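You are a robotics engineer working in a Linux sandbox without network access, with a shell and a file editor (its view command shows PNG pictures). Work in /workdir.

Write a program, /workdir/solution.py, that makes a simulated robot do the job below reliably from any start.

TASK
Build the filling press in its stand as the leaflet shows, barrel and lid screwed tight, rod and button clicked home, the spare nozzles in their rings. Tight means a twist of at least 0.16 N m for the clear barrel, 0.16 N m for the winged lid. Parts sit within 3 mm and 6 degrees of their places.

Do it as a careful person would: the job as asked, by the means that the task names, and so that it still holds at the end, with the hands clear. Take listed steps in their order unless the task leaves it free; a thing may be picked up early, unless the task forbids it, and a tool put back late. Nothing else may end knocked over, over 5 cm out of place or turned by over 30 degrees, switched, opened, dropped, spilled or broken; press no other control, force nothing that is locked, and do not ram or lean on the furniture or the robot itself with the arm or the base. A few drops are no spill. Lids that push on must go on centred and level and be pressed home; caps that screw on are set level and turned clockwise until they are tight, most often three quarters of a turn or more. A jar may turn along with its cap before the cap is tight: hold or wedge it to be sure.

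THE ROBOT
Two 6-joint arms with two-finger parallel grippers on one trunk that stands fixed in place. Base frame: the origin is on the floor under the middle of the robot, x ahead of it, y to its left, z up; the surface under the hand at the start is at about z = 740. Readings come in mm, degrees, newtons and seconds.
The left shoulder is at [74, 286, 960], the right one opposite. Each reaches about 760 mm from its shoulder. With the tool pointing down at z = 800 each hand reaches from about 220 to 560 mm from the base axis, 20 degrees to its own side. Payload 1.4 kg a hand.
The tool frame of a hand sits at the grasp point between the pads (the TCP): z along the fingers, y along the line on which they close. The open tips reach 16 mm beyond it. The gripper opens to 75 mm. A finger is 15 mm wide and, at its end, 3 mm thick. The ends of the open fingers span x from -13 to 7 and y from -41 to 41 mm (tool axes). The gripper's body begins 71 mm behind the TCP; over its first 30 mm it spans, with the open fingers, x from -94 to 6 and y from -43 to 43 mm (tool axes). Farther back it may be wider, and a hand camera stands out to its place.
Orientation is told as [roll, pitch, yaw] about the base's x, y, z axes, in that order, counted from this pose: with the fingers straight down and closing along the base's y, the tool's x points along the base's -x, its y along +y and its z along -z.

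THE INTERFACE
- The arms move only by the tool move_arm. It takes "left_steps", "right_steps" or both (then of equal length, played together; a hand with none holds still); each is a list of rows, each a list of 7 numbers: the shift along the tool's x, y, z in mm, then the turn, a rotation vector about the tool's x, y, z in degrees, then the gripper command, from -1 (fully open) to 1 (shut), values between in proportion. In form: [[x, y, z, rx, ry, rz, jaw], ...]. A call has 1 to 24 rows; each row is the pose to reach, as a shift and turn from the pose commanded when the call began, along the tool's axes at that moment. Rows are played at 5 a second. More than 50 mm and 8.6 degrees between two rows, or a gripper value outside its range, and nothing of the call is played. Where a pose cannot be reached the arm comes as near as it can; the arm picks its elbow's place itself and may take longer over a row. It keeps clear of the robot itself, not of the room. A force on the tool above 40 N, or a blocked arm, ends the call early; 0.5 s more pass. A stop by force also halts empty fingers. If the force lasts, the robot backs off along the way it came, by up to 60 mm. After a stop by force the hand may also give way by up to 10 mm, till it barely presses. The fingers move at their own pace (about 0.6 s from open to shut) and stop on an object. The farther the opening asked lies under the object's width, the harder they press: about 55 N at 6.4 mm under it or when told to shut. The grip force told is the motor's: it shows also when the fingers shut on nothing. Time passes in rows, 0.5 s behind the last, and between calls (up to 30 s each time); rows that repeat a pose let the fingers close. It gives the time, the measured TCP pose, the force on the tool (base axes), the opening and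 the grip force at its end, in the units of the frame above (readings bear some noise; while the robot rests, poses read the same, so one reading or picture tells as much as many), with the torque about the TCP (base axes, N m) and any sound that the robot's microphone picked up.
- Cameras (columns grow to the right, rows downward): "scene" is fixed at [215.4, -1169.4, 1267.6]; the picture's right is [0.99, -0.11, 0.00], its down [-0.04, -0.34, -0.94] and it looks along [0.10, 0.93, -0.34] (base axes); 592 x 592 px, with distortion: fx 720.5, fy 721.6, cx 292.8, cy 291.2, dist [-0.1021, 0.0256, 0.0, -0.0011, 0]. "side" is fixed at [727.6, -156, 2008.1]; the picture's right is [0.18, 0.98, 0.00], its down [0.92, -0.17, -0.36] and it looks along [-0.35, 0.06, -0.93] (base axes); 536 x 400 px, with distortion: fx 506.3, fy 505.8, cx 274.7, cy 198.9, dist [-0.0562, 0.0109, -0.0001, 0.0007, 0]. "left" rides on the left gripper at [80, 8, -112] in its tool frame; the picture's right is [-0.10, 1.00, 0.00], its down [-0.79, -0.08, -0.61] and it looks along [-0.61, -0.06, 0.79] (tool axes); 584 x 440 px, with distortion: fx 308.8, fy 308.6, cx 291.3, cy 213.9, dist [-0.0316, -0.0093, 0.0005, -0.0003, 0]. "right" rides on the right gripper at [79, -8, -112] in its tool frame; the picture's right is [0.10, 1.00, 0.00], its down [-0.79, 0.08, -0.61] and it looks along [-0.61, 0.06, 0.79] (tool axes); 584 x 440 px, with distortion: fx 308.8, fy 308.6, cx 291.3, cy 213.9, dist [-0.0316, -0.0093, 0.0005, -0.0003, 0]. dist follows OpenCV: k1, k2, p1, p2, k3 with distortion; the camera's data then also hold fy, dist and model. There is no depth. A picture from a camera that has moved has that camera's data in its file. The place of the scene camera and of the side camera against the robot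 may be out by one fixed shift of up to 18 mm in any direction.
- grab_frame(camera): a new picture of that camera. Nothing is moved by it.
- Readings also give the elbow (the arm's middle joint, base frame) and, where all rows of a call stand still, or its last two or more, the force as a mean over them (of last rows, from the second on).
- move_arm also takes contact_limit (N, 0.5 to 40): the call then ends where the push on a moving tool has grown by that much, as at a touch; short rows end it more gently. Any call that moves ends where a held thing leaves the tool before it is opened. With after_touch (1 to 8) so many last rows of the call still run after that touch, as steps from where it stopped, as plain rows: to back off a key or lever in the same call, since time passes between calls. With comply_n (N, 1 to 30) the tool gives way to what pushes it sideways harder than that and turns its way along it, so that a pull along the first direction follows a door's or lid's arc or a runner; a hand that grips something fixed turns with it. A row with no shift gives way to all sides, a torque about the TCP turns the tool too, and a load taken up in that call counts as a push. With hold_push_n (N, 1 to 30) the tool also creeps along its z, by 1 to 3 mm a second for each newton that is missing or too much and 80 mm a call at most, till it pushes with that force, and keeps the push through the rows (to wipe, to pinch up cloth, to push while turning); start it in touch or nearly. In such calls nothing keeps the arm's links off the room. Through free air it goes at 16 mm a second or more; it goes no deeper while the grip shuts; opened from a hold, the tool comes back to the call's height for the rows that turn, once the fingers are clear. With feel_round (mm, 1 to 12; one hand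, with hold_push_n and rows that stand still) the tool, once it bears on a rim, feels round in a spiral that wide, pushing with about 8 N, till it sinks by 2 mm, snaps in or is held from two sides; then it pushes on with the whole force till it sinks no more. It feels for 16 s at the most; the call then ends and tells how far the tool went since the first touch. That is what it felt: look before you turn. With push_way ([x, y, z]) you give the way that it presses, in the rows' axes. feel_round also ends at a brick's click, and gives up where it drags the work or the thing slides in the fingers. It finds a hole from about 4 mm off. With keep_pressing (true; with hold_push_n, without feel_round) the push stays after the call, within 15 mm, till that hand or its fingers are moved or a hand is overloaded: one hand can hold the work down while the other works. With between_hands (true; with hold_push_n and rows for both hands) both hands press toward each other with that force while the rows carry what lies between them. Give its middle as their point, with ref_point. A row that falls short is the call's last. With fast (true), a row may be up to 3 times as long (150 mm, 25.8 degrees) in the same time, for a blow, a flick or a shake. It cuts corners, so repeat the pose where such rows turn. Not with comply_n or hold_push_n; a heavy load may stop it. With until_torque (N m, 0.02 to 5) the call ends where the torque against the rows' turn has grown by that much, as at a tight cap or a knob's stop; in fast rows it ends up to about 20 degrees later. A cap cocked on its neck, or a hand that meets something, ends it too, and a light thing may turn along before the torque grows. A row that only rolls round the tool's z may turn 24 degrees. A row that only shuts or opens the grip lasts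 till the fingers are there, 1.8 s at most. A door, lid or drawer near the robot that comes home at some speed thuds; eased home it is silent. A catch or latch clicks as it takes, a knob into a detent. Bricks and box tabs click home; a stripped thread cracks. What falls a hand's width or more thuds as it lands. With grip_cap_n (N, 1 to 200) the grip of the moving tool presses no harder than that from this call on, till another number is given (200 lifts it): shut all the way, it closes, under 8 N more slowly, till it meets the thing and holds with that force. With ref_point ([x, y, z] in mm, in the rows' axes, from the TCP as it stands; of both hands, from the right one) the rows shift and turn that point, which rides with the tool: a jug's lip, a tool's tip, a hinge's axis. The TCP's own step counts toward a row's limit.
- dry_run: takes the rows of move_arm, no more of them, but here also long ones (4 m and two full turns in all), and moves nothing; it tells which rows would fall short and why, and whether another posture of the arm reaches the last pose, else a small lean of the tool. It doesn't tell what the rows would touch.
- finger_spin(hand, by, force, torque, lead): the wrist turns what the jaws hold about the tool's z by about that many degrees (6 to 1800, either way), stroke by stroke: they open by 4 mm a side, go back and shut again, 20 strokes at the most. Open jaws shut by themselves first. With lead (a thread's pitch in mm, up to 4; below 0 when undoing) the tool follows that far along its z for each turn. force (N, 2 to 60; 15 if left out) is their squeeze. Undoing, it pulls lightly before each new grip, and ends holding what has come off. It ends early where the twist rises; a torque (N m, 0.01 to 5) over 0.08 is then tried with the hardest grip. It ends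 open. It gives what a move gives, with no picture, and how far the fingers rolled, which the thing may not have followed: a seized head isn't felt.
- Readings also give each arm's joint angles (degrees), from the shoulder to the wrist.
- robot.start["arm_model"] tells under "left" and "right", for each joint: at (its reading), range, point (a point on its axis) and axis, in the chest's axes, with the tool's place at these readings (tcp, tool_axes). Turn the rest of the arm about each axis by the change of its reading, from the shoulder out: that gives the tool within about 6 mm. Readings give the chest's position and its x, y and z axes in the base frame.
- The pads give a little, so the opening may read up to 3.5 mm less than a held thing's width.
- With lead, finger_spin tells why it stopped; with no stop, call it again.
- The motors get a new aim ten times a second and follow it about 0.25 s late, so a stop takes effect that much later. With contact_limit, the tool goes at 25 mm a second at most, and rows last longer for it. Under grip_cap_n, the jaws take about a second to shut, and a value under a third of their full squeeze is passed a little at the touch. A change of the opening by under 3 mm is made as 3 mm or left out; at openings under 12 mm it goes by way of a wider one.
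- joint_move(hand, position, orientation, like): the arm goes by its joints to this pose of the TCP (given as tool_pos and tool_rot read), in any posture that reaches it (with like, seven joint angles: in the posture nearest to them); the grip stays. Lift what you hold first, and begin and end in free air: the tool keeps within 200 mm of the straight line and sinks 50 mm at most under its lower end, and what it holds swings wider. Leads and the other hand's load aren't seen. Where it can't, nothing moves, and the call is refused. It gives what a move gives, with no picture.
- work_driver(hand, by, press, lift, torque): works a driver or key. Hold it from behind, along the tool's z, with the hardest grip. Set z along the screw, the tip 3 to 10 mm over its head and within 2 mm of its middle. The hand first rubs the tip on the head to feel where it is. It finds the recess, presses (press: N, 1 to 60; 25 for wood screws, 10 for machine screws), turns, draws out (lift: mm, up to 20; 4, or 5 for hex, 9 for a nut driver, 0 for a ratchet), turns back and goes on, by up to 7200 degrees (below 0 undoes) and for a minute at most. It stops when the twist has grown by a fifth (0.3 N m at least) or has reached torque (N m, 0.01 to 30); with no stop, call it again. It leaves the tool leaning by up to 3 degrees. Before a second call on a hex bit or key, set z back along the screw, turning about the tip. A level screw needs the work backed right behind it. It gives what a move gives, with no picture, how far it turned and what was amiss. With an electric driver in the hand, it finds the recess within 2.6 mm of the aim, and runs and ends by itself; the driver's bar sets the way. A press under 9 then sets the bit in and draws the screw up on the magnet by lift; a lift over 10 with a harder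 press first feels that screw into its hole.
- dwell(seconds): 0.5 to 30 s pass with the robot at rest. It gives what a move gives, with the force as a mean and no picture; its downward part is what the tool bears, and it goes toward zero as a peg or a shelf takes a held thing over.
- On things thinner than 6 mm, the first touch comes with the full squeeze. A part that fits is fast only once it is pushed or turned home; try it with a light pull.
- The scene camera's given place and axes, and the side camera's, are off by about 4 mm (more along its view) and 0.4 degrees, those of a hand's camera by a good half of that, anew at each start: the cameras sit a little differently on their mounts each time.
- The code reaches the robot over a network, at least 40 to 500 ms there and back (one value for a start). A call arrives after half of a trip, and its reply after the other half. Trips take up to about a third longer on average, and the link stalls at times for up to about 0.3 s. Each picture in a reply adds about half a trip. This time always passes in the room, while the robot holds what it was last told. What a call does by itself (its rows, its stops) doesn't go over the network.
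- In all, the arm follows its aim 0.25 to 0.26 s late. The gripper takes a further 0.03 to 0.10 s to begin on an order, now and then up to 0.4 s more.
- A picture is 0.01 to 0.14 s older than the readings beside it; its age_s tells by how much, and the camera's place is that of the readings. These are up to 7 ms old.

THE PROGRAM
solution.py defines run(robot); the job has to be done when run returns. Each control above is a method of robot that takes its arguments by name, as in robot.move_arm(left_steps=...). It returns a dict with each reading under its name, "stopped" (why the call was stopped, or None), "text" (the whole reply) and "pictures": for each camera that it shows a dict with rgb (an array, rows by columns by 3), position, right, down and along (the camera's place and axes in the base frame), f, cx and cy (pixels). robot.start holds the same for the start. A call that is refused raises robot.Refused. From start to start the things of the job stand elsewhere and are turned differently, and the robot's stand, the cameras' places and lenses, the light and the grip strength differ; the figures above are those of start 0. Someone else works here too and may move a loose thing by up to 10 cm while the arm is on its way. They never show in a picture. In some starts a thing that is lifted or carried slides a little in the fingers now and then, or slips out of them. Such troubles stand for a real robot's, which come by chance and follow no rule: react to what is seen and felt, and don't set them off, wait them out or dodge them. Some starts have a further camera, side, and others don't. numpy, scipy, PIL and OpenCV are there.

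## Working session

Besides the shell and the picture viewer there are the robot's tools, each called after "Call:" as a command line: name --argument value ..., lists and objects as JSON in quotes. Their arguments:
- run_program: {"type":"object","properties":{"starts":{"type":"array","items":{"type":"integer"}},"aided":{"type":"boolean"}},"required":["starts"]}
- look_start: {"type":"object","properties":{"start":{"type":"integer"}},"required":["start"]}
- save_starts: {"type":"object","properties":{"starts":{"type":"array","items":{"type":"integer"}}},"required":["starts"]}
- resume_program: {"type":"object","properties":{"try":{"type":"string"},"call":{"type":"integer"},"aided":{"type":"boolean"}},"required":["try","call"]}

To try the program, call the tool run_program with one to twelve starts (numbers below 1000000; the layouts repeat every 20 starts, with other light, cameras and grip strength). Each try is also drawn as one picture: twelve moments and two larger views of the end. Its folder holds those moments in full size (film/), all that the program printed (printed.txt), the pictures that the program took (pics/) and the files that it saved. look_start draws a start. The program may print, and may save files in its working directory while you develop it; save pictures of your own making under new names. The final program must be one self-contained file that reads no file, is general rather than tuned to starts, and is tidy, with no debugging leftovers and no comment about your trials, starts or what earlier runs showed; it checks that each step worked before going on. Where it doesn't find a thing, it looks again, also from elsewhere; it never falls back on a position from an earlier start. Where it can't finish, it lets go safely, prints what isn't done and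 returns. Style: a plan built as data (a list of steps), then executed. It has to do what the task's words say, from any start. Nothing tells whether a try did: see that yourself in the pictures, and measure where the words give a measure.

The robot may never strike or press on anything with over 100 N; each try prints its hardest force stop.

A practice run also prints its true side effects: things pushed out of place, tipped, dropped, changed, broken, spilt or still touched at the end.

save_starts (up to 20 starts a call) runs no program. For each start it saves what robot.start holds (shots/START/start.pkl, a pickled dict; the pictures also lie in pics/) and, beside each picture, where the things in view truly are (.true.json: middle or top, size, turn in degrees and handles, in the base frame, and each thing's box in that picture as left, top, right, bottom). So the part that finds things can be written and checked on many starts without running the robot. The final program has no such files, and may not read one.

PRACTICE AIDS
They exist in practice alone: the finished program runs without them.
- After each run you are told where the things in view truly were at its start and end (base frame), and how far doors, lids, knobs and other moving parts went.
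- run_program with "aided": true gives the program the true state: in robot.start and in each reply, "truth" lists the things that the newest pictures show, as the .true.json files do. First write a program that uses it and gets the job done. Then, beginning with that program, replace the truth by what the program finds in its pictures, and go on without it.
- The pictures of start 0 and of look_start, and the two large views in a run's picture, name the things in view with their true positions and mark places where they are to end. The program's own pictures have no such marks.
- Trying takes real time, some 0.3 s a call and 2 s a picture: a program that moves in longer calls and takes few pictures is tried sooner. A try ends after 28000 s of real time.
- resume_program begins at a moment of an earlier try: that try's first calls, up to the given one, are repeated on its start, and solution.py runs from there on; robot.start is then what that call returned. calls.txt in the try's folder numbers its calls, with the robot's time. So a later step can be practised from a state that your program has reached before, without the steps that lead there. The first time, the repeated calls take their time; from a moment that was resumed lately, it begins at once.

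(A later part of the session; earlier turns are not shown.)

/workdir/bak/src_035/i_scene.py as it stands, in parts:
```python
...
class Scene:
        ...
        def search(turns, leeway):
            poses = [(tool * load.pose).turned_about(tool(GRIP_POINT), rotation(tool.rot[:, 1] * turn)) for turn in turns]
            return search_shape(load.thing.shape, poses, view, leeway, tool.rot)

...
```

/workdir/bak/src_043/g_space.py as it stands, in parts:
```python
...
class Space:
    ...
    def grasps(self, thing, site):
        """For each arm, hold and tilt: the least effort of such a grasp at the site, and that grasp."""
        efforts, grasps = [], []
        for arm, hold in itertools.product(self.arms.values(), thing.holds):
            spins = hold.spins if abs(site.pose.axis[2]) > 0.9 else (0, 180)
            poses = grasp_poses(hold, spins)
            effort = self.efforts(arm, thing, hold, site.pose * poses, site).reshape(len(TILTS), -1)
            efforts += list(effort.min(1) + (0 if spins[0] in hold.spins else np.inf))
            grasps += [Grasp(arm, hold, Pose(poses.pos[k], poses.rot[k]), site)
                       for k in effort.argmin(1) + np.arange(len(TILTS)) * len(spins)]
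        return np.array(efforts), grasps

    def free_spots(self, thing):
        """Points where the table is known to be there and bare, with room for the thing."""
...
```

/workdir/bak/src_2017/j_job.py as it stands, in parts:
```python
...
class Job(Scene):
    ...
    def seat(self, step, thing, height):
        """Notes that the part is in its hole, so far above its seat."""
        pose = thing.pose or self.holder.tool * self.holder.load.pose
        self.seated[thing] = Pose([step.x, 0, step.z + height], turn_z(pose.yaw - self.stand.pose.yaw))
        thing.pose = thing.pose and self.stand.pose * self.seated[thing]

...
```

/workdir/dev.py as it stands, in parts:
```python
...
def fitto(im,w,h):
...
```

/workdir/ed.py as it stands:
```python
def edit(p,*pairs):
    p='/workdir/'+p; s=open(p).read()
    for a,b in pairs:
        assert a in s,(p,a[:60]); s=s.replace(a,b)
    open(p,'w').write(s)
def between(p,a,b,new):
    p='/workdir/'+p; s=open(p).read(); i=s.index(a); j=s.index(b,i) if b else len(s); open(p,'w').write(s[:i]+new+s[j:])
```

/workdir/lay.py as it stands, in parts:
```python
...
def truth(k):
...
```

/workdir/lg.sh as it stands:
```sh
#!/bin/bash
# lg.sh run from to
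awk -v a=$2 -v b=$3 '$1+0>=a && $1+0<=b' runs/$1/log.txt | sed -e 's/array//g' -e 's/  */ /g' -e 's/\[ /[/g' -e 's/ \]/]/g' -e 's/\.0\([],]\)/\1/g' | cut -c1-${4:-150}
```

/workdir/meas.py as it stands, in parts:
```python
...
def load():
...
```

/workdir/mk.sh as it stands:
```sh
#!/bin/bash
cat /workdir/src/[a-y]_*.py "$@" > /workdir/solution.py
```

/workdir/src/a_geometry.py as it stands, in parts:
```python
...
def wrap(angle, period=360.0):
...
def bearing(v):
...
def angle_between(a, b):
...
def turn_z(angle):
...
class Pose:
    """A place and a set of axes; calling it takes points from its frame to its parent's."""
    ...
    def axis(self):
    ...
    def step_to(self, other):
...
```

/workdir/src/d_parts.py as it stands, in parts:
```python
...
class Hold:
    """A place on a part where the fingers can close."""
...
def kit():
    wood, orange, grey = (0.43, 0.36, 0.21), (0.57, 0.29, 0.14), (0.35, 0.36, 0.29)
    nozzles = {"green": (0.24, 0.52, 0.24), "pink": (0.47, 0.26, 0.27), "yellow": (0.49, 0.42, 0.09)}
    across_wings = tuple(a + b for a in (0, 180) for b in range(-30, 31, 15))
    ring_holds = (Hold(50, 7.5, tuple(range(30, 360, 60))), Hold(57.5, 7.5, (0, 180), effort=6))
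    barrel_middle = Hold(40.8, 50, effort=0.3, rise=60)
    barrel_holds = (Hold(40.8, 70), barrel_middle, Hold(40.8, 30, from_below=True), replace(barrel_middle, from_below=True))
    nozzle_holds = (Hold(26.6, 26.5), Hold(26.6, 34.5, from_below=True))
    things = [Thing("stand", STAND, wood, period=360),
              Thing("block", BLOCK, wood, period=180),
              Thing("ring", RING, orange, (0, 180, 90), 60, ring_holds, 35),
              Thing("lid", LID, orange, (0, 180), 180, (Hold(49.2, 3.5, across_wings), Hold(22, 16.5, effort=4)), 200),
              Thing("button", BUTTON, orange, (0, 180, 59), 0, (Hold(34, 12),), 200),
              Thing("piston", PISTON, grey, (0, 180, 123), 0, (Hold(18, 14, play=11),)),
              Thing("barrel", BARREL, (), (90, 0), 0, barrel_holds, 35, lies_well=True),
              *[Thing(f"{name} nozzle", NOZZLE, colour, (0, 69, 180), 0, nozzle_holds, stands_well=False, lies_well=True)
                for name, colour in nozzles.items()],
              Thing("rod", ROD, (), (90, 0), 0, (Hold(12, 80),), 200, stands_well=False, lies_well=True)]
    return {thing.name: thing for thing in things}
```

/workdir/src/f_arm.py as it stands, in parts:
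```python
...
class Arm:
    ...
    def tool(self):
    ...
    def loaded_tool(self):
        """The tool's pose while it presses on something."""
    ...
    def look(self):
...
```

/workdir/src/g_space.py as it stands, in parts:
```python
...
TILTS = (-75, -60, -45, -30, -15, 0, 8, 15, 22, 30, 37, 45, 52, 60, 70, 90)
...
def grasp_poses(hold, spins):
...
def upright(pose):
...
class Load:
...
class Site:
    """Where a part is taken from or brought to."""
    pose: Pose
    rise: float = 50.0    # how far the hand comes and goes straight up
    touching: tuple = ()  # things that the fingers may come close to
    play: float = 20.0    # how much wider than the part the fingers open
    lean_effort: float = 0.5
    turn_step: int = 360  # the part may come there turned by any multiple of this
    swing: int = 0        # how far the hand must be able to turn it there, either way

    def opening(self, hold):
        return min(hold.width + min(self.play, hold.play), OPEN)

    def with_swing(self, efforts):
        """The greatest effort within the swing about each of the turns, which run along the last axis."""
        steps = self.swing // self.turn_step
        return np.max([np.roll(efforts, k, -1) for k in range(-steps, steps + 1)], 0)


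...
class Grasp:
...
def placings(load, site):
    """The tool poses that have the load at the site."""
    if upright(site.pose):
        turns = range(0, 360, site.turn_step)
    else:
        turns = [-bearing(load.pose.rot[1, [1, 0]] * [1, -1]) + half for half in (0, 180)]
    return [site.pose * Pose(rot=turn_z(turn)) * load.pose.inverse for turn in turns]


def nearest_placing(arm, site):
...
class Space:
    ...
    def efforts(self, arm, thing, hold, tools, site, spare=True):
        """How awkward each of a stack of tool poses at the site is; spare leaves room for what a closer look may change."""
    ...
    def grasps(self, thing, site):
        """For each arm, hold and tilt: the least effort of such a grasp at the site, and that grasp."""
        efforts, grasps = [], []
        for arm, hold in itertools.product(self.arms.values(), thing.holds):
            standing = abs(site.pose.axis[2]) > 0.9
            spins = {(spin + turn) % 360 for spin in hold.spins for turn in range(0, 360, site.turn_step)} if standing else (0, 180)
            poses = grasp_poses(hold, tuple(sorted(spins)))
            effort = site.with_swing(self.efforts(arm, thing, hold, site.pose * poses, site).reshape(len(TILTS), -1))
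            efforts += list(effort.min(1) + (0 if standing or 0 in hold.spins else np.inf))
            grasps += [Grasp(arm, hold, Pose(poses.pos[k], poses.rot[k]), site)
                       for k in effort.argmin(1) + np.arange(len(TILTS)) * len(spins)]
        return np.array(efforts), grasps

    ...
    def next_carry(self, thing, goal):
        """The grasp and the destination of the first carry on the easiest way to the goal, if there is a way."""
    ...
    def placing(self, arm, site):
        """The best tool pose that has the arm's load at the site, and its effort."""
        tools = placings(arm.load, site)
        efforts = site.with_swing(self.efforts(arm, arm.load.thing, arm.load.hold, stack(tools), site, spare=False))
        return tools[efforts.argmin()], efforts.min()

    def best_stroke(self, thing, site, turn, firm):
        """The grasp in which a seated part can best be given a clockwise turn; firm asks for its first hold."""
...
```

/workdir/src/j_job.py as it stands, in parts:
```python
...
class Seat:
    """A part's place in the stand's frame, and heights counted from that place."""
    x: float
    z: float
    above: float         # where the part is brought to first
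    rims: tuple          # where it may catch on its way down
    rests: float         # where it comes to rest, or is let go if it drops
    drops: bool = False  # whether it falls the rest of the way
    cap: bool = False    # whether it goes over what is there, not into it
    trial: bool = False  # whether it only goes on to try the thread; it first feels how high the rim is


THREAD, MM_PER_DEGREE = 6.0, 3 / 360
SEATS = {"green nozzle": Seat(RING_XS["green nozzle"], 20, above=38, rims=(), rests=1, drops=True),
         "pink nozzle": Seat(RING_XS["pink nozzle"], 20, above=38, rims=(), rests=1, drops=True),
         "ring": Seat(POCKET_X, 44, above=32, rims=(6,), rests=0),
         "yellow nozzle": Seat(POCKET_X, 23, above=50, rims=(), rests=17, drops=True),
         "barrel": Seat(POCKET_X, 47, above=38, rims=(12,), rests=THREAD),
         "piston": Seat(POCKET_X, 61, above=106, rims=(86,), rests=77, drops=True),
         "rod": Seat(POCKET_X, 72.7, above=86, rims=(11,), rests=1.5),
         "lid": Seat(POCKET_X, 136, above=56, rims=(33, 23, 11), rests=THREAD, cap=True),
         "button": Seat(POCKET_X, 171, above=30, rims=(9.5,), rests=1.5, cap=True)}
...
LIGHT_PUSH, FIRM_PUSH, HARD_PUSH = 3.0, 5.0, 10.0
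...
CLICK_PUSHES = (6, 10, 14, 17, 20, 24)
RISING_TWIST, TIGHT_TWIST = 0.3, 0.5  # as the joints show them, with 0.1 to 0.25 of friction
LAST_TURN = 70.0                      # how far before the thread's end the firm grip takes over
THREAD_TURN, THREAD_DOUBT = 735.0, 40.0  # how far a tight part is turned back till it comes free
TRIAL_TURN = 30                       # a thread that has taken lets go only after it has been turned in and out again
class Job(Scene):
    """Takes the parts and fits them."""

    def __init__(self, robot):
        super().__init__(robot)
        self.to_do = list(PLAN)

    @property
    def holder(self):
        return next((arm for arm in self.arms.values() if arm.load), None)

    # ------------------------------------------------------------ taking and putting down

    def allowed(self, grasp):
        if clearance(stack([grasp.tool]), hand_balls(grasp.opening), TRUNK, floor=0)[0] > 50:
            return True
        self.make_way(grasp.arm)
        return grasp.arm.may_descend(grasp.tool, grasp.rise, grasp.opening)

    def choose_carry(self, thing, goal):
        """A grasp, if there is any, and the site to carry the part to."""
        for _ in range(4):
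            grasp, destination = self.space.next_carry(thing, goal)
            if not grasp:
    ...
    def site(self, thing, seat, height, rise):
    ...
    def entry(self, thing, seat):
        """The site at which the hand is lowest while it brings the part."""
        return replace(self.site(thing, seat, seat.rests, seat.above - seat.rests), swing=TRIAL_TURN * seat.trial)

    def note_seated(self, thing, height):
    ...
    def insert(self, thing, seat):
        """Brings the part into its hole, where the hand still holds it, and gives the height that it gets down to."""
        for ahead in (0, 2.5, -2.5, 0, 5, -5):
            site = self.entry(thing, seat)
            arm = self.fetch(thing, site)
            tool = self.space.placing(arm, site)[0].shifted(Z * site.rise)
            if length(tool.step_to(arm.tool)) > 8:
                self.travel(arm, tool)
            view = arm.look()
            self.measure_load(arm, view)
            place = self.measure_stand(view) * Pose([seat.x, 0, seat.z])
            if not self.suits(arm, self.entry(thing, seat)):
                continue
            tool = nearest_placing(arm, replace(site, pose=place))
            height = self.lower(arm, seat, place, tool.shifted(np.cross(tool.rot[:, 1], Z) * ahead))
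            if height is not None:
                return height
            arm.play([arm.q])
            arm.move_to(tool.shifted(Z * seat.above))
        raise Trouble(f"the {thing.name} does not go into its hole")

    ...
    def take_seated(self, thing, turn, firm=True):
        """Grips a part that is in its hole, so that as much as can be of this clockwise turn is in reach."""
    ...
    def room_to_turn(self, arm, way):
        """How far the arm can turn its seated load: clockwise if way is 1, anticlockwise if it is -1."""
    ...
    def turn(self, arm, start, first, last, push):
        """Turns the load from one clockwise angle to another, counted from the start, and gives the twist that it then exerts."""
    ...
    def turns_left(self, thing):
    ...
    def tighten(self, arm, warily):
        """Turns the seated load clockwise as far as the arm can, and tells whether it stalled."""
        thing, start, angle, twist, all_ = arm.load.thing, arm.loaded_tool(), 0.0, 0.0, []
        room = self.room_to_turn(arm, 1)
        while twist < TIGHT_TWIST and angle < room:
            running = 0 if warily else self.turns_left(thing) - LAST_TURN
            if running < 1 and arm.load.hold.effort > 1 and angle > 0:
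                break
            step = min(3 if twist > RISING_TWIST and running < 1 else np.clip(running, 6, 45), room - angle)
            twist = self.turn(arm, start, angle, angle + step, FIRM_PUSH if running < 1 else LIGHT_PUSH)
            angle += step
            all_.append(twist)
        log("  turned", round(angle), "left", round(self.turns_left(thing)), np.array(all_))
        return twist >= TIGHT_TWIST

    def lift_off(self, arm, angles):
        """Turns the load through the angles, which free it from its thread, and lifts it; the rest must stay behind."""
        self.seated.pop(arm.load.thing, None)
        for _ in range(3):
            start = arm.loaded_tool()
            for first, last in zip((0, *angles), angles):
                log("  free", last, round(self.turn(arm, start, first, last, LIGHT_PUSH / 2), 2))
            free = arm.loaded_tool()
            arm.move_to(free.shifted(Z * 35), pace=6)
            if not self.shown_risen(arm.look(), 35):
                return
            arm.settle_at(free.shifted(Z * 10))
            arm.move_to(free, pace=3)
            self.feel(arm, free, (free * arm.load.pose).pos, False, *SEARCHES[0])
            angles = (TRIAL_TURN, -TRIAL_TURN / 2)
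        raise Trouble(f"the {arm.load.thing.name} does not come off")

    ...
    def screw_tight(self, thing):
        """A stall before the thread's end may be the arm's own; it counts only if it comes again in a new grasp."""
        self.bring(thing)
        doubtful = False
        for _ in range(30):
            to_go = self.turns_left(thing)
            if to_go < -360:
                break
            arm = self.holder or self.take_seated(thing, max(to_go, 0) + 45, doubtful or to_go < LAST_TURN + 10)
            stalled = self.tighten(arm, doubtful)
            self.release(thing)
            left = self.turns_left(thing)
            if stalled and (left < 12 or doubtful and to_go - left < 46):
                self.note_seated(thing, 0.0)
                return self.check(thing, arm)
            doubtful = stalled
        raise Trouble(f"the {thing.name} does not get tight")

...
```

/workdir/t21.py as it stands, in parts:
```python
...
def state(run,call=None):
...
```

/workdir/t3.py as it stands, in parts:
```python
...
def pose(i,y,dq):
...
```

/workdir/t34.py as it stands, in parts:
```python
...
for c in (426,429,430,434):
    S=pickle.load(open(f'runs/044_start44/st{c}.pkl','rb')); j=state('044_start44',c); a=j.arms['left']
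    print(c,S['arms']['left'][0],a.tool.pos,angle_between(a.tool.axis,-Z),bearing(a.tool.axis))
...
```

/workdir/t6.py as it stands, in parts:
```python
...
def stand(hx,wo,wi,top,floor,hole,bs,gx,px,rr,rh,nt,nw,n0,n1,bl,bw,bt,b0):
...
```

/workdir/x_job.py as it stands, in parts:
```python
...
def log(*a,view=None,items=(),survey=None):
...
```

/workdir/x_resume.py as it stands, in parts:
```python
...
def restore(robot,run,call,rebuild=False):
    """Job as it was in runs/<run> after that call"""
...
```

```bash
cd /workdir && ls runs/044_start33/st618.pkl runs/044_start33/st338.pkl && cat > x_e1.py <<'E'
def run(robot):
    j=restore(robot,'044_start33',618); t=j.things['lid']
    arm=j.take_seated(t,60,True); start=arm.loaded_tool(); print('room',j.room_to_turn(arm,1),arm.side)
    def tr(): 
        arm.look(); return [SPY.truth[n]['yaw'] for n in ('lid','barrel','ring','stand')]
    print(tr()); a=0
    while a<50:
        w=j.turn(arm,start,a,a+2,FIRM_PUSH); a+=2
        print(a,round(w,2),round(-start.step_to(arm.loaded_tool())[5],1),tr(),arm.heard)
        if w>2: break
E
./mk.sh x_job.py x_resume.py x_e1.py
```

```text
runs/044_start33/st338.pkl
runs/044_start33/st618.pkl
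```

Call:
resume_program --try "044_start33" --call 618 --aided true

```text
start 33: the program ran to its end; ended at 1073 s after 85 calls; force stops 0; side effects: fp lid is still touched; picture: runs/045_start33/film.png
truly, at the start (base frame, mm): press stand middle [565.0, 23.0, 765.0], turned 105.0 degrees; nozzle ring middle [367.0, -98.0, 747.0], turned 172.0 degrees; pink nozzle middle [283.0, -96.0, 759.0], turned 15.0 degrees; yellow nozzle middle [276.0, 132.0, 759.0], turned -13.0 degrees; green nozzle middle [332.0, 6.0, 759.0], turned -166.0 degrees; piston middle [275.0, -198.0, 751.0], turned 64.0 degrees; clear barrel middle [544.0, -146.0, 760.0], turned -93.0 degrees; plunger rod middle [335.0, 64.0, 798.0], turned -98.0 degrees; winged lid middle [574.0, -262.0, 751.0], turned 24.0 degrees; thumb button middle [444.0, -72.0, 752.0], turned -141.0 degrees; drying block middle [344.0, 129.0, 756.0], turned -98.0 degrees; green felt pen middle [397.0, 364.0, 758.0], turned -90.0 degrees; pen rest middle [397.0, 359.0, 749.0], turned -90.0 degrees; crank handle middle [297.0, 410.0, 756.0], turned -90.0 degrees; thumb nut middle [472.0, 370.0, 747.0], turned -90.0 degrees
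truly, at the end (base frame, mm): press stand middle [566.0, 29.0, 765.0], turned 82.0 degrees; nozzle ring middle [561.0, -11.0, 792.0], turned 139.0 degrees; pink nozzle middle [574.0, 89.0, 779.0], turned 22.0 degrees; yellow nozzle middle [561.0, -11.0, 783.0], turned -85.0 degrees; green nozzle middle [568.0, 48.0, 779.0], turned 138.0 degrees; piston middle [561.0, -10.0, 813.0], turned -24.0 degrees; clear barrel middle [562.0, -10.0, 838.0], turned 177.0 degrees; plunger rod middle [562.0, -8.0, 868.0], turned -139.0 degrees; winged lid middle [563.0, -8.0, 888.0], turned 34.0 degrees; thumb button middle [444.0, -72.0, 752.0], turned -141.0 degrees; crank handle middle [297.0, 410.0, 756.0], turned -90.0 degrees; rubber chuck middle [297.0, 475.0, 750.0], turned -90.0 degrees; leaflet middle [783.0, -121.0, 873.0], turned -97.0 degrees; small wheel middle [377.0, 475.0, 754.0], turned -90.0 degrees; green felt pen middle [397.0, 364.0, 758.0], turned -90.0 degrees; drying block middle [344.0, 128.0, 756.0], turned -99.0 degrees
room 95.0 right
[76.0, -160.0, 162.0, 105.0]
2 0.21 1.4 [74.0, -160.0, 162.0, 105.0] 
4 0.32 3.1 [72.0, -160.0, 162.0, 105.0] 
6 0.34 4.9 [71.0, -160.0, 162.0, 105.0] 
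8 0.29 7.0 [68.0, -160.0, 161.0, 105.0] 
10 0.47 8.5 [67.0, -160.0, 161.0, 105.0] 
12 0.46 10.5 [65.0, -160.0, 161.0, 105.0] 
14 0.4 12.6 [63.0, -160.0, 161.0, 105.0] 
16 0.42 14.5 [61.0, -160.0, 161.0, 105.0] 
18 0.51 16.2 [59.0, -160.0, 161.0, 105.0] 
20 0.44 18.3 [57.0, -160.0, 161.0, 104.0] 
22 0.67 19.4 [56.0, -160.0, 161.0, 104.0] 
24 0.86 20.4 [55.0, -162.0, 160.0, 103.0] 
26 1.0 22.0 [54.0, -163.0, 159.0, 102.0] 
28 1.14 23.3 [52.0, -164.0, 157.0, 100.0] 
30 0.93 25.7 [50.0, -167.0, 155.0, 98.0] 
32 1.05 27.2 [49.0, -168.0, 154.0, 97.0] 
34 1.06 29.0 [47.0, -170.0, 152.0, 95.0] 
36 1.12 30.7 [45.0, -171.0, 150.0, 93.0] 
38 1.02 32.9 [43.0, -173.0, 148.0, 91.0] 
40 1.14 34.4 [42.0, -175.0, 147.0, 90.0] 
42 1.09 36.5 [40.0, -177.0, 145.0, 88.0] 
44 1.02 38.6 [38.0, -179.0, 143.0, 86.0] 
46 1.17 40.3 [37.0, -180.0, 142.0, 85.0] 
48 1.03 42.7 [35.0, 178.0, 140.0, 83.0] 
50 1.02 44.6 [34.0, 177.0, 139.0, 82.0]
```

```bash
cd /workdir && python3 - <<'E'
from ed import *
edit('src/g_space.py',
('''    swing: int = 0        # how far the hand must be able to turn it there, either way
''','''    swing: int = 0        # how far the hand must be able to turn it there, either way
    askew_effort: float = 0.0  # for any turn but a half or a whole one
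'''),
('''    def with_swing(self, efforts):
        """The greatest effort within the swing about each of the turns, which run along the last axis."""
        steps = self.swing // self.turn_step
        return np.max([np.roll(efforts, k, -1) for k in range(-steps, steps + 1)], 0)
''','''    @property
    def turns(self):
        return np.arange(0, 360, self.turn_step)

    def weigh(self, efforts):
        """For each of the turns, which run along the last axis: the greatest effort within the swing about it."""
        steps = self.swing // self.turn_step
        return np.max([np.roll(efforts, k, -1) for k in range(-steps, steps + 1)], 0) + self.askew_effort * (self.turns % 180 > 0)
'''),
('''    if upright(site.pose):
        turns = range(0, 360, site.turn_step)
    else:
        turns = [-bearing(load.pose.rot[1, [1, 0]] * [1, -1]) + half for half in (0, 180)]
''','''    turns = site.turns if upright(site.pose) else [-bearing(load.pose.rot[1, [1, 0]] * [1, -1]) + half for half in (0, 180)]
'''),
('''site.with_swing(self.efforts(arm, arm.load.thing''','''site.weigh(self.efforts(arm, arm.load.thing'''))
between('src/g_space.py','''            standing = abs(site.pose.axis[2]) > 0.9''','''        return np.array(efforts), grasps''',
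'''            spins = hold.spins if abs(site.pose.axis[2]) > 0.9 else (0, 180)
            turned, index = np.unique(np.add.outer(spins, site.turns).ravel() % 360, return_inverse=True)
            effort = self.efforts(arm, thing, hold, site.pose * grasp_poses(hold, tuple(turned)), site).reshape(len(TILTS), -1)
            effort = site.weigh(effort[:, index.reshape(len(spins), -1)]).min(2)
            poses = grasp_poses(hold, spins)
            efforts += list(effort.min(1) + (0 if spins[0] in hold.spins else np.inf))
            grasps += [Grasp(arm, hold, Pose(poses.pos[k], poses.rot[k]), site)
                       for k in effort.argmin(1) + np.arange(len(TILTS)) * len(spins)]
''')
edit('src/d_parts.py',
('''    across_wings = tuple(a + b for a in (0, 180) for b in range(-30, 31, 15))
''','''    lid_holds = (*[Hold(49.2, 3.5, (spin, spin + 180)) for spin in range(-30, 31, 15)],
                 *[Hold(22, 16.5, (spin, spin + 180), effort=4) for spin in range(0, 180, 15)])
'''),
('''(Hold(49.2, 3.5, across_wings), Hold(22, 16.5, effort=4)), 200)''','''lid_holds, 200)'''))
edit('src/j_job.py',
('''        return replace(self.site(thing, seat, seat.rests, seat.above - seat.rests), swing=TRIAL_TURN * seat.trial)
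''','''        site = self.site(thing, seat, seat.rests, seat.above - seat.rests)
        if seat is SEATS["lid"]:  # the thread is two turns long, so the wings end as they begin: best along the stand
            return replace(site, pose=site.pose * Pose(rot=turn_z(3)), askew_effort=7)
        return replace(site, swing=TRIAL_TURN * seat.trial)
'''),
('''            tool = nearest_placing(arm, replace(site, pose=place))
''','''            tool = nearest_placing(arm, replace(site, pose=place * Pose(rot=turn_z(seat.turn))))
'''),
('''    trial: bool = False  #''','''    turn: float = 0.0    # how far it is turned from its place as it is put on
    trial: bool = False  #'''),
('''rests=THREAD, cap=True),''','''rests=THREAD, cap=True, turn=3),'''),
('''RISING_TWIST, TIGHT_TWIST = 0.3, 0.5  # as the joints show them, with 0.1 to 0.25 of friction
''','''RISING_TWIST, TIGHT_TWIST = 0.3, 0.5  # as the joints show them, with 0.1 to 0.25 of friction
STALL = 0.35                          # how much twist beyond tight, summed over readings in a row, makes sure of it
'''),
('''            return replace(site, pose=site.pose * Pose(rot=turn_z(3)), askew_effort=7)
''','''            return replace(site, askew_effort=7)
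'''),
)
between('src/j_job.py','''        thing, start, angle, twist, all_''','''    def lift_off''','''        thing, start, room = arm.load.thing, arm.loaded_tool(), self.room_to_turn(arm, 1)
        angle = twist = excess = 0.0
        all_ = []
        while excess < STALL and angle < room:
            running = 0 if warily else self.turns_left(thing) - LAST_TURN
            if running < 1 and arm.load.hold.effort > 1 and angle > 0:
                break
            step = 1.5 if excess else 3 if twist > RISING_TWIST and running < 1 else np.clip(running, 6, 45)
            last = min(angle + step, room)
            twist = self.turn(arm, start, angle, last, FIRM_PUSH if running < 1 else LIGHT_PUSH)
            angle, excess = last, max(excess + twist - TIGHT_TWIST, 0)
            all_.append(twist)
        log("  turned", round(angle), "left", round(self.turns_left(thing)), np.array(all_))
        return excess >= STALL

''')
edit('src/j_job.py',('(left < 12 or','(left < 3 or'))
E
grep -n "weigh\|turn_step" src/*.py | cut -c1-170; ./lg.sh 044_start2 481 516
```

```text
src/a_geometry.py:181:def weight_torques(side, q):
src/a_geometry.py:182:    """What the arm's own weight loads each joint with."""
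src/b_shapes.py:160:    """Shapes that are fixed to one another, as pairs of shape and pose; none of them outweighs the others in a fit."""
src/c_views.py:79:        """The offset of the likeliest edge along each normal, and a weight that is 0 where there is none."""
src/c_views.py:139:            offset, weight = view.nearest_edges(pixels, normals, radius)
src/c_views.py:140:            found.append((weight > 0) & (abs(offset) < 1.0))
src/c_views.py:144:            weight = weight / (1 + (offset / (0.4 * radius)) ** 2) / max(1.0, len(edges) / 200)
src/c_views.py:145:            normal += rows.T @ (rows * weight[:, None])
src/c_views.py:146:            slope += rows.T @ (offset * weight)
src/e_calibration.py:84:        return self.values[self.span(side)][:6] + self.sag(side) * weight_torques(side, q)
src/e_calibration.py:105:        by_value[:, self.span(side)] = np.c_[by_joint, (by_joint * weight_torques(side, q))[:, 1:5], block_diag(tool.rot, tool.rot)]
src/e_calibration.py:133:            weight = (local[:, 2] > 80) / (0.4 * np.sqrt(1 + (error / tolerance) ** 2))
src/e_calibration.py:135:            by_point = lens @ axes.transpose(0, 2, 1) * (focal * weight / depth[:, 0])[:, None, None]
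src/e_calibration.py:137:            miss = (miss * weight[:, None])[..., None]
src/e_calibration.py:182:                    weight = information @ np.linalg.inv(np.eye(6) + noise @ information)
src/e_calibration.py:184:                    weight /= 1 + miss @ weight @ miss / tolerance
src/e_calibration.py:187:                    normal += rows.T @ weight @ rows
src/e_calibration.py:188:                    slope += rows.T @ weight @ miss
src/g_space.py:148:    turn_step: int = 360  # the part may come there turned by any multiple of this
src/g_space.py:157:        return np.arange(0, 360, self.turn_step)
src/g_space.py:159:    def weigh(self, efforts):
src/g_space.py:161:        steps = self.swing // self.turn_step
src/g_space.py:236:            effort = site.weigh(effort[:, index.reshape(len(spins), -1)]).min(2)
src/g_space.py:259:                sites.append(Site(resting(thing.shape, 37 * k, 0, spot), turn_step=thing.period or 15))
src/g_space.py:286:        efforts = site.weigh(self.efforts(arm, arm.load.thing, arm.load.hold, stack(tools), site, spare=False))
src/h_find.py:98:        rows, weight = np.c_[np.ones(len(x)), y, z], np.ones(len(x))
src/h_find.py:100:            plane = np.linalg.lstsq(rows * weight[:, None], x * weight, rcond=None)[0]
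src/h_find.py:101:            weight = 1 / np.hypot(1, (rows @ plane - x) / 3)
src/j_job.py:207:                    lean_effort=3 if thing.shape is BARREL else 1.5, turn_step=60 if thing.shape is RING else 15)
481 measure stand 0.84 521 [-0.82 1.9 2.02 0.34 0.26 -0.06]
481 check rod 0.63 176 [-0.28 -0.65 -1.22 -0.34 0.42 -5.74]
481 truth ([477, -76, 867], [813, 921], -130, 0)
481 ===== screw_tight lid
481 take lid right tilt 15 3.5 False [347.63 -126.26 740.] to goal
484 measure lid 0.79 368 [0.21 -0.72 -1.72 0.06 0.08 0.24]
490 grip [-1.77 -0.25 -0.19] [-2.39 0.06 -0.51] 47.8
493 in hand 0.74 310 [-0.14 0.25 0.83 -0.11 0.67 0.55]
496 in hand 0.69 310 [0.06 0.31 0.6 -0.29 0.89 0.15]
496 measure stand 0.78 632 [0.6 -2.23 2. 0.34 0.33 -0.43]
501 over at [-1.4 -0.4 38.4] lean [-0.1 -0.] yaw 90.0 F [0.4 -0.4 -0.5]
502 touch at [-0.7 -0.9 27.2] lean [-0. -0.] yaw 90.0 F [0.2 -0.5 0.2]
505 over at [-1. -0.8 27.] lean [-0.2 -0.1] yaw 90.0 F [0.4 -0.5 0.3]
506 touch at [-1.2 -0.1 20.7] lean [0.1 0.] yaw 90.0 F [0.6 -0.3 -0.5]
507 rocked at [2.4 -4.5 9.1] lean [-1.7 -1.] yaw -90.0 F [0.2 0.1 -0.9]
509 over at [-0.3 -0.5 16.7] lean [-0. 0.] yaw 89.9 F [0. -0.2 -0.4]
510 touch at [-0.3 -0.7 7.9] lean [-0.2 0.] yaw -90.0 F [0.6 0.1 -1.8]
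511 down at [-1. -1.5 8.2] lean [-0.1 0.] yaw -89.8 F [0.1 0.2 -3.1]
513 turned 70 left 650 [0.07 0.11]
516 stroke right 22 3.5
```

```bash
cd /workdir && cat > t33.py <<'E'
from t21 import *
import time,re
for run in ('044_start2','044_start4','044_start33','044_start20','044_start21','044_start23','037_start9','037_start12','037_start14','037_start17','035_start11','035_start16'):
    c=int(re.search(r'(\d+) ===== screw_tight lid',open(f'runs/{run}/log.txt').read())[1])
    j=state(run,c); t=j.things['lid']; t0=time.time(); site=j.entry(t,SEATS['lid'])
    g,d=j.space.next_carry(t,site); t1=time.time()
    h=g.pose.inverse; g.arm.load=Load(t,g.hold,h,h); tool,e=j.space.placing(g.arm,site)
    print(run,g.arm.side,g.hold.width,g.hold.spins,round(angle_between(g.tool.axis,-Z)),d is site,'yaw',round(wrap((tool*h).yaw-j.stand.pose.yaw,180)),round(e,1),'free best',j.space.grasps(t,replace(site,askew_effort=0))[0].min().round(1),round(t1-t0,1))
    g.arm.load=None; t.pose=site.pose; t0=time.time(); j.space.best_stroke(t,replace(site,askew_effort=0),600,False); print('   ',round(time.time()-t0,1))
E
python3 t33.py; ./mk.sh x_job.py
```

```text
044_start2 right 49.2 (-30, 150) 15 True yaw 0 1.1 free best 0.8 0.5
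    0.2
044_start4 left 49.2 (30, 210) 45 True yaw 45 10.6 free best 4.5 0.7
    0.1
044_start33 right 49.2 (-30, 150) 0 False yaw 0 inf free best 2.4 0.9
    0.1
044_start20 right 49.2 (-30, 150) 8 True yaw 0 0.5 free best 0.4 0.2
    0.2
044_start21 right 49.2 (-30, 150) 22 True yaw 0 1.0 free best 0.9 0.2
    0.1
044_start23 left 49.2 (30, 210) 30 True yaw 0 2.3 free best 0.9 0.2
    0.1
037_start9 left 49.2 (30, 210) 15 True yaw 0 0.6 free best 0.4 0.2
    0.1
037_start12 left 49.2 (30, 210) 22 True yaw 0 1.0 free best 0.8 0.2
    0.1
037_start14 right 49.2 (-30, 150) 30 True yaw 0 1.7 free best 1.5 0.2
    0.1
037_start17 left 49.2 (30, 210) 30 True yaw 0 1.7 free best 1.5 0.2
    0.1
035_start11 left 49.2 (30, 210) 45 True yaw 0 4.0 free best 2.3 0.1
    0.1
035_start16 right 49.2 (-30, 150) 8 True yaw 0 0.7 free best 0.4 0.2
    0.1
```

Call:
run_program --starts '[25,26,27,28,30,31,53,64]' --aided true

```text
start 25: the program ran to its end; ended at 1273 s after 806 calls; force stops 0; side effects: none; picture: runs/046_start25/film.png
truly, at the start (base frame, mm): press stand middle [577.0, -15.0, 765.0], turned -90.0 degrees; nozzle ring middle [472.0, 74.0, 747.0], turned 149.0 degrees; pink nozzle middle [608.0, 182.0, 759.0], turned 43.0 degrees; yellow nozzle middle [517.0, 266.0, 759.0], turned 42.0 degrees; green nozzle middle [313.0, 134.0, 759.0], turned 20.0 degrees; piston middle [502.0, -185.0, 751.0], turned 2.0 degrees; clear barrel middle [363.0, 4.0, 760.0], turned -10.0 degrees; plunger rod middle [393.0, 89.0, 798.0], turned -82.0 degrees; winged lid middle [385.0, -105.0, 751.0], turned -174.0 degrees; thumb button middle [673.0, -97.0, 752.0], turned -4.0 degrees; crank handle middle [347.0, 460.0, 756.0], turned -90.0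 degrees; rubber chuck middle [347.0, 525.0, 750.0], turned -90.0 degrees; small wheel middle [427.0, 525.0, 754.0], turned -90.0 degrees; drying block middle [383.0, 154.0, 756.0], turned -82.0 degrees; green felt pen middle [447.0, 414.0, 758.0], turned -90.0 degrees; pen rest middle [447.0, 409.0, 749.0], turned -90.0 degrees
truly, at the end (base frame, mm): press stand middle [575.0, -14.0, 765.0], turned -92.0 degrees; nozzle ring middle [576.0, 26.0, 791.0], turned 145.0 degrees; pink nozzle middle [572.0, -74.0, 779.0], turned -2.0 degrees; yellow nozzle middle [577.0, 27.0, 782.0], turned -23.0 degrees; green nozzle middle [573.0, -33.0, 779.0], turned -31.0 degrees; piston middle [576.0, 25.0, 812.0], turned 4.0 degrees; clear barrel middle [576.0, 26.0, 837.0], turned -139.0 degrees; plunger rod middle [576.0, 25.0, 867.0], turned -89.0 degrees; winged lid middle [576.0, 26.0, 888.0], turned 87.0 degrees; thumb button middle [576.0, 25.0, 924.0], turned -4.0 degrees; crank handle middle [347.0, 460.0, 756.0], turned -90.0 degrees; rubber chuck middle [347.0, 525.0, 750.0], turned -90.0 degrees; green felt pen middle [447.0, 414.0, 758.0], turned -90.0 degrees; small wheel middle [427.0, 525.0, 754.0], turned -90.0 degrees; pen rest middle [447.0, 409.0, 749.0], turned -90.0 degrees; drive wheel middle [402.0, 620.0, 753.0], turned -90.0 degrees
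lid: the fingers did not get round the lid
The filling press is built.
calls 806 real 1086 cpu 127 MB 457

start 26: the program did not end by itself; ended at 940 s after 469 calls; force stops 0; side effects: none; picture: runs/046_start26/film.png
truly, at the start (base frame, mm): press stand middle [531.0, 63.0, 765.0], turned -77.0 degrees; nozzle ring middle [416.0, 78.0, 747.0], turned -99.0 degrees; pink nozzle middle [412.0, -10.0, 759.0], turned 67.0 degrees; yellow nozzle middle [444.0, 228.0, 759.0], turned -115.0 degrees; green nozzle middle [390.0, 371.0, 759.0], turned -22.0 degrees; piston middle [642.0, 162.0, 751.0], turned 14.0 degrees; clear barrel middle [573.0, -102.0, 760.0], turned -17.0 degrees; plunger rod middle [383.0, 146.0, 798.0], turned -88.0 degrees; winged lid middle [393.0, -119.0, 751.0], turned -8.0 degrees; thumb button middle [453.0, 405.0, 752.0], turned 167.0 degrees; drying block middle [381.0, 212.0, 756.0], turned -88.0 degrees; green felt pen middle [447.0, 514.0, 758.0], turned -90.0 degrees
truly, at the end (base frame, mm): press stand middle [531.0, 63.0, 765.0], turned -77.0 degrees; nozzle ring middle [522.0, 103.0, 791.0], turned 103.0 degrees; pink nozzle middle [545.0, 4.0, 779.0], turned 52.0 degrees; yellow nozzle middle [522.0, 103.0, 782.0], turned -162.0 degrees; green nozzle middle [535.0, 45.0, 779.0], turned -66.0 degrees; piston middle [642.0, 162.0, 751.0], turned 14.0 degrees; clear barrel middle [573.0, -102.0, 760.0], turned -17.0 degrees; plunger rod middle [383.0, 146.0, 798.0], turned -88.0 degrees; winged lid middle [393.0, -119.0, 751.0], turned -8.0 degrees; thumb button middle [453.0, 405.0, 752.0], turned 167.0 degrees; crank handle middle [347.0, 560.0, 756.0], turned -90.0 degrees; green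 felt pen middle [447.0, 514.0, 758.0], turned -90.0 degrees; rubber chuck middle [347.0, 625.0, 750.0], turned -90.0 degrees; pen rest middle [447.0, 509.0, 749.0], turned -90.0 degrees; drying block middle [381.0, 212.0, 756.0], turned -88.0 degrees; small wheel middle [427.0, 625.0, 754.0], turned -90.0 degrees
barrel: the barrel is never where it was seen

start 27: the program ran to its end; ended at 2066 s after 1261 calls; force stops 0; side effects: none; picture: runs/046_start27/film.png
truly, at the start (base frame, mm): press stand middle [540.0, -41.0, 765.0], turned 82.0 degrees; nozzle ring middle [530.0, 126.0, 747.0], turned -179.0 degrees; pink nozzle middle [500.0, 228.0, 759.0], turned -43.0 degrees; yellow nozzle middle [251.0, -53.0, 759.0], turned 158.0 degrees; green nozzle middle [421.0, 137.0, 759.0], turned 19.0 degrees; piston middle [431.0, -222.0, 751.0], turned 18.0 degrees; clear barrel middle [306.0, -106.0, 761.0], turned -174.0 degrees; plunger rod middle [315.0, -29.0, 798.0], turned -96.0 degrees; winged lid middle [511.0, -209.0, 751.0], turned -91.0 degrees; thumb button middle [425.0, -17.0, 752.0], turned 64.0 degrees; crank handle middle [297.0, 410.0, 756.0], turned -90.0 degrees; rubber chuck middle [297.0, 475.0, 750.0], turned -90.0 degrees; drying block middle [321.0, 37.0, 756.0], turned -96.0 degrees; small wheel middle [377.0, 475.0, 754.0], turned -90.0 degrees; drive wheel middle [352.0, 570.0, 753.0], turned -90.0 degrees; white boiled egg middle [302.0, 655.0, 773.0], turned -90.0 degrees
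truly, at the end (base frame, mm): press stand middle [540.0, -41.0, 765.0], turned 78.0 degrees; nozzle ring middle [532.0, -81.0, 791.0], turned 136.0 degrees; pink nozzle middle [551.0, 18.0, 779.0], turned -162.0 degrees; yellow nozzle middle [533.0, -80.0, 782.0], turned 89.0 degrees; green nozzle middle [543.0, -23.0, 779.0], turned 10.0 degrees; piston middle [532.0, -81.0, 812.0], turned 24.0 degrees; clear barrel middle [532.0, -81.0, 837.0], turned -41.0 degrees; plunger rod middle [532.0, -81.0, 867.0], turned -127.0 degrees; winged lid middle [532.0, -81.0, 888.0], turned -101.0 degrees; thumb button middle [532.0, -81.0, 924.0], turned 38.0 degrees; small wheel middle [377.0, 475.0, 754.0], turned -90.0 degrees; green felt pen middle [397.0, 364.0, 758.0], turned -90.0 degrees; drive wheel middle [352.0, 570.0, 753.0], turned -90.0 degrees; pen rest middle [397.0, 359.0, 749.0], turned -90.0 degrees; white boiled egg middle [302.0, 655.0, 773.0], turned -90.0 degrees; wooden ring middle [302.0, 655.0, 746.0], turned -90.0 degrees
barrel: the stand was not seen where it had been
barrel: the fingers missed the barrel
barrel: the fingers did not get round the barrel
The filling press is built.
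calls 1261 real 1462 cpu 163 MB 459

start 28: the program ran to its end; ended at 1089 s after 706 calls; force stops 0; side effects: none; picture: runs/046_start28/film.png
truly, at the start (base frame, mm): press stand middle [367.0, -160.0, 765.0], turned -75.0 degrees; nozzle ring middle [639.0, 85.0, 747.0], turned 171.0 degrees; pink nozzle middle [368.0, 298.0, 759.0], turned -5.0 degrees; yellow nozzle middle [448.0, 177.0, 750.0], turned 14.0 degrees; green nozzle middle [421.0, 236.0, 759.0], turned 173.0 degrees; piston middle [363.0, 77.0, 751.0], turned 99.0 degrees; clear barrel middle [607.0, -92.0, 760.0], turned -165.0 degrees; plunger rod middle [430.0, 4.0, 798.0], turned -95.0 degrees; winged lid middle [560.0, -185.0, 751.0], turned -41.0 degrees; thumb button middle [552.0, 292.0, 752.0], turned -96.0 degrees; crank handle middle [347.0, 510.0, 756.0], turned -90.0 degrees; rubber chuck middle [347.0, 575.0, 750.0], turned -90.0 degrees; green felt pen middle [447.0, 464.0, 758.0], turned -90.0 degrees; pen rest middle [447.0, 459.0, 749.0], turned -90.0 degrees; small wheel middle [427.0, 575.0, 754.0], turned -90.0 degrees; drying block middle [436.0, 70.0, 756.0], turned -95.0 degrees
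truly, at the end (base frame, mm): press stand middle [365.0, -162.0, 765.0], turned -78.0 degrees; nozzle ring middle [356.0, -123.0, 791.0], turned 159.0 degrees; pink nozzle middle [377.0, -222.0, 779.0], turned -108.0 degrees; yellow nozzle middle [357.0, -122.0, 782.0], turned -95.0 degrees; green nozzle middle [369.0, -180.0, 779.0], turned 126.0 degrees; piston middle [356.0, -122.0, 812.0], turned 78.0 degrees; clear barrel middle [356.0, -123.0, 837.0], turned -78.0 degrees; plunger rod middle [356.0, -122.0, 867.0], turned -83.0 degrees; winged lid middle [356.0, -123.0, 888.0], turned 102.0 degrees; thumb button middle [356.0, -122.0, 924.0], turned -159.0 degrees; green felt pen middle [447.0, 464.0, 758.0], turned -90.0 degrees; pen rest middle [447.0, 459.0, 749.0], turned -90.0 degrees; thumb nut middle [522.0, 470.0, 747.0], turned -90.0 degrees; purple pen holder middle [590.0, 465.0, 782.0], turned -90.0 degrees; striper base middle [556.0, 630.0, 798.0], turned -90.0 degrees
pink nozzle: the stand was not seen where it had been
pink nozzle: the left arm did not get there: stopped in row 7 (left hand): the held thing left the tool; the commanded pose is now the measured one
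The filling press is built.
calls 706 real 949 cpu 130 MB 456

start 30: the program did not end by itself; ended at 1781 s after 847 calls; force stops 0; side effects: none; picture: runs/046_start30/film.png
truly, at the start (base frame, mm): press stand middle [531.0, 39.0, 765.0], turned -86.0 degrees; nozzle ring middle [587.0, 298.0, 747.0], turned 51.0 degrees; pink nozzle middle [351.0, 48.0, 759.0], turned -86.0 degrees; yellow nozzle middle [423.0, 222.0, 759.0], turned -130.0 degrees; green nozzle middle [427.0, 72.0, 759.0], turned -26.0 degrees; piston middle [642.0, -173.0, 751.0], turned -58.0 degrees; clear barrel middle [512.0, -134.0, 760.0], turned 81.0 degrees; plunger rod middle [354.0, 144.0, 798.0], turned -94.0 degrees; winged lid middle [379.0, -122.0, 751.0], turned -132.0 degrees; thumb button middle [624.0, 83.0, 752.0], turned 87.0 degrees; drying block middle [358.0, 210.0, 756.0], turned -94.0 degrees; green felt pen middle [447.0, 464.0, 758.0], turned -90.0 degrees; pen rest middle [447.0, 459.0, 749.0], turned -90.0 degrees; crank handle middle [347.0, 510.0, 756.0], turned -90.0 degrees; thumb nut middle [522.0, 470.0, 747.0], turned -90.0 degrees
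truly, at the end (base frame, mm): press stand middle [529.0, 39.0, 765.0], turned -88.0 degrees; nozzle ring middle [527.0, 79.0, 791.0], turned -28.0 degrees; pink nozzle middle [532.0, -21.0, 779.0], turned -82.0 degrees; yellow nozzle middle [527.0, 79.0, 782.0], turned -133.0 degrees; green nozzle middle [530.0, 20.0, 779.0], turned -37.0 degrees; piston middle [642.0, -173.0, 751.0], turned -58.0 degrees; clear barrel middle [354.0, -134.0, 760.0], turned -151.0 degrees; plunger rod middle [354.0, 144.0, 798.0], turned -94.0 degrees; winged lid middle [537.0, 189.0, 751.0], turned -23.0 degrees; thumb button middle [624.0, 83.0, 752.0], turned 87.0 degrees; crank handle middle [347.0, 510.0, 756.0], turned -90.0 degrees; rubber chuck middle [347.0, 575.0, 750.0], turned -90.0 degrees; green felt pen middle [447.0, 464.0, 758.0], turned -90.0 degrees; pen rest middle [447.0, 459.0, 749.0], turned -90.0 degrees; small wheel middle [427.0, 575.0, 754.0], turned -90.0 degrees; drying block middle [358.0, 210.0, 756.0], turned -94.0 degrees
barrel: the fingers missed the barrel
barrel: the barrel is never where it was seen

start 31: the program ran to its end; ended at 1378 s after 871 calls; force stops 0; side effects: none; picture: runs/046_start31/film.png
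truly, at the start (base frame, mm): press stand middle [608.0, 73.0, 765.0], turned -93.0 degrees; nozzle ring middle [537.0, -185.0, 747.0], turned -171.0 degrees; pink nozzle middle [446.0, 233.0, 759.0], turned 155.0 degrees; yellow nozzle middle [379.0, -144.0, 759.0], turned -1.0 degrees; green nozzle middle [437.0, 312.0, 759.0], turned 161.0 degrees; piston middle [649.0, -73.0, 751.0], turned 84.0 degrees; clear barrel middle [505.0, -65.0, 760.0], turned -170.0 degrees; plunger rod middle [362.0, 138.0, 798.0], turned -92.0 degrees; winged lid middle [444.0, 55.0, 751.0], turned 154.0 degrees; thumb button middle [354.0, 34.0, 752.0], turned 90.0 degrees; drying block middle [365.0, 204.0, 756.0], turned -92.0 degrees; green felt pen middle [447.0, 464.0, 758.0], turned -90.0 degrees; crank handle middle [347.0, 510.0, 756.0], turned -90.0 degrees; pen rest middle [447.0, 459.0, 749.0], turned -90.0 degrees; thumb nut middle [522.0, 470.0, 747.0], turned -90.0 degrees; rubber chuck middle [347.0, 575.0, 750.0], turned -90.0 degrees
truly, at the end (base frame, mm): press stand middle [606.0, 74.0, 765.0], turned -96.0 degrees; nozzle ring middle [610.0, 114.0, 791.0], turned 142.0 degrees; pink nozzle middle [600.0, 13.0, 779.0], turned 114.0 degrees; yellow nozzle middle [609.0, 114.0, 782.0], turned 38.0 degrees; green nozzle middle [604.0, 55.0, 779.0], turned 101.0 degrees; piston middle [610.0, 114.0, 812.0], turned 109.0 degrees; clear barrel middle [610.0, 114.0, 837.0], turned -28.0 degrees; plunger rod middle [610.0, 114.0, 867.0], turned -85.0 degrees; winged lid middle [610.0, 114.0, 888.0], turned 84.0 degrees; thumb button middle [610.0, 114.0, 924.0], turned 126.0 degrees; crank handle middle [347.0, 510.0, 756.0], turned -90.0 degrees; rubber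 chuck middle [347.0, 575.0, 750.0], turned -90.0 degrees; green felt pen middle [447.0, 464.0, 758.0], turned -90.0 degrees; pen rest middle [447.0, 459.0, 749.0], turned -90.0 degrees; small wheel middle [427.0, 575.0, 754.0], turned -90.0 degrees; thumb nut middle [522.0, 470.0, 747.0], turned -90.0 degrees
lid: the fingers missed the lid
lid: the fingers missed the lid
lid: the fingers missed the lid
lid: the fingers did not get round the lid
The filling press is built.
calls 871 real 1051 cpu 134 MB 454

start 53: the program ran to its end; ended at 1364 s after 798 calls; force stops 0; side effects: none; picture: runs/046_start53/film.png
truly, at the start (base frame, mm): press stand middle [565.0, 23.0, 765.0], turned 105.0 degrees; nozzle ring middle [367.0, -98.0, 747.0], turned 172.0 degrees; pink nozzle middle [283.0, -96.0, 759.0], turned 15.0 degrees; yellow nozzle middle [276.0, 132.0, 759.0], turned -13.0 degrees; green nozzle middle [332.0, 6.0, 759.0], turned -166.0 degrees; piston middle [275.0, -198.0, 751.0], turned 64.0 degrees; clear barrel middle [544.0, -146.0, 760.0], turned -93.0 degrees; plunger rod middle [335.0, 64.0, 798.0], turned -98.0 degrees; winged lid middle [574.0, -262.0, 751.0], turned 24.0 degrees; thumb button middle [444.0, -72.0, 752.0], turned -141.0 degrees; drying block middle [344.0, 129.0, 756.0], turned -98.0 degrees; green felt pen middle [397.0, 364.0, 758.0], turned -90.0 degrees; pen rest middle [397.0, 359.0, 749.0], turned -90.0 degrees; crank handle middle [297.0, 410.0, 756.0], turned -90.0 degrees; thumb nut middle [472.0, 370.0, 747.0], turned -90.0 degrees
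truly, at the end (base frame, mm): press stand middle [565.0, 24.0, 765.0], turned 103.0 degrees; nozzle ring middle [574.0, -15.0, 791.0], turned 161.0 degrees; pink nozzle middle [550.0, 82.0, 779.0], turned 37.0 degrees; yellow nozzle middle [575.0, -16.0, 782.0], turned -64.0 degrees; green nozzle middle [561.0, 42.0, 779.0], turned 163.0 degrees; piston middle [574.0, -16.0, 812.0], turned -5.0 degrees; clear barrel middle [574.0, -15.0, 837.0], turned -156.0 degrees; plunger rod middle [574.0, -16.0, 867.0], turned -120.0 degrees; winged lid middle [574.0, -15.0, 888.0], turned 103.0 degrees; thumb button middle [574.0, -16.0, 924.0], turned -158.0 degrees; crank handle middle [297.0, 410.0, 756.0], turned -90.0 degrees; rubber chuck middle [297.0, 475.0, 750.0], turned -90.0 degrees; small wheel middle [377.0, 475.0, 754.0], turned -90.0 degrees; green felt pen middle [397.0, 364.0, 758.0], turned -90.0 degrees; drive wheel middle [352.0, 570.0, 753.0], turned -90.0 degrees; pen rest middle [397.0, 359.0, 749.0], turned -90.0 degrees
The filling press is built.
calls 798 real 1054 cpu 130 MB 459

start 64: the program ran to its end; ended at 1650 s after 982 calls; force stops 1, the hardest at 40 N; side effects: none; picture: runs/046_start64/film.png
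truly, at the start (base frame, mm): press stand middle [667.0, 38.0, 765.0], turned -95.0 degrees; nozzle ring middle [768.0, -90.0, 747.0], turned 1.0 degrees; pink nozzle middle [521.0, 156.0, 759.0], turned -27.0 degrees; yellow nozzle middle [387.0, 374.0, 759.0], turned 121.0 degrees; green nozzle middle [401.0, -45.0, 759.0], turned -145.0 degrees; piston middle [583.0, 167.0, 751.0], turned -17.0 degrees; clear barrel middle [552.0, -180.0, 760.0], turned 178.0 degrees; plunger rod middle [406.0, 92.0, 798.0], turned -103.0 degrees; winged lid middle [545.0, 68.0, 751.0], turned 1.0 degrees; thumb button middle [429.0, -120.0, 752.0], turned -150.0 degrees; drying block middle [421.0, 156.0, 756.0], turned -103.0 degrees; green felt pen middle [497.0, 464.0, 758.0], turned -90.0 degrees; pen rest middle [497.0, 459.0, 749.0], turned -90.0 degrees; crank handle middle [397.0, 510.0, 756.0], turned -90.0 degrees
truly, at the end (base frame, mm): press stand middle [666.0, 39.0, 765.0], turned -96.0 degrees; nozzle ring middle [670.0, 78.0, 791.0], turned 81.0 degrees; pink nozzle middle [660.0, -23.0, 779.0], turned -69.0 degrees; yellow nozzle middle [670.0, 79.0, 782.0], turned -87.0 degrees; green nozzle middle [664.0, 20.0, 779.0], turned -112.0 degrees; piston middle [670.0, 79.0, 812.0], turned 3.0 degrees; clear barrel middle [670.0, 78.0, 837.0], turned 162.0 degrees; plunger rod middle [670.0, 79.0, 867.0], turned -101.0 degrees; winged lid middle [670.0, 78.0, 888.0], turned -32.0 degrees; thumb button middle [670.0, 79.0, 924.0], turned -121.0 degrees; crank handle middle [397.0, 510.0, 756.0], turned -90.0 degrees; rubber chuck middle [397.0, 575.0, 750.0], turned -90.0 degrees; green felt pen middle [497.0, 464.0, 758.0], turned -90.0 degrees; pen rest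 middle [497.0, 459.0, 749.0], turned -90.0 degrees; small wheel middle [477.0, 575.0, 754.0], turned -90.0 degrees; drive wheel middle [452.0, 670.0, 753.0], turned -90.0 degrees
barrel: the fingers did not get round the barrel
barrel: the fingers did not get round the barrel
barrel: the right arm did not get there: stopped in row 24 (right hand): the held thing left the tool; the commanded pose is now the measured one
barrel: the fingers did not get round the barrel
lid: the left arm did not get there: stopped in row 2 (left hand): the force on the tool passed its limit at 40 N (the readings are from after the stop); the commanded pose is now the measured one
The filling press is built.
calls 982 real 1206 cpu 156 MB 452
```

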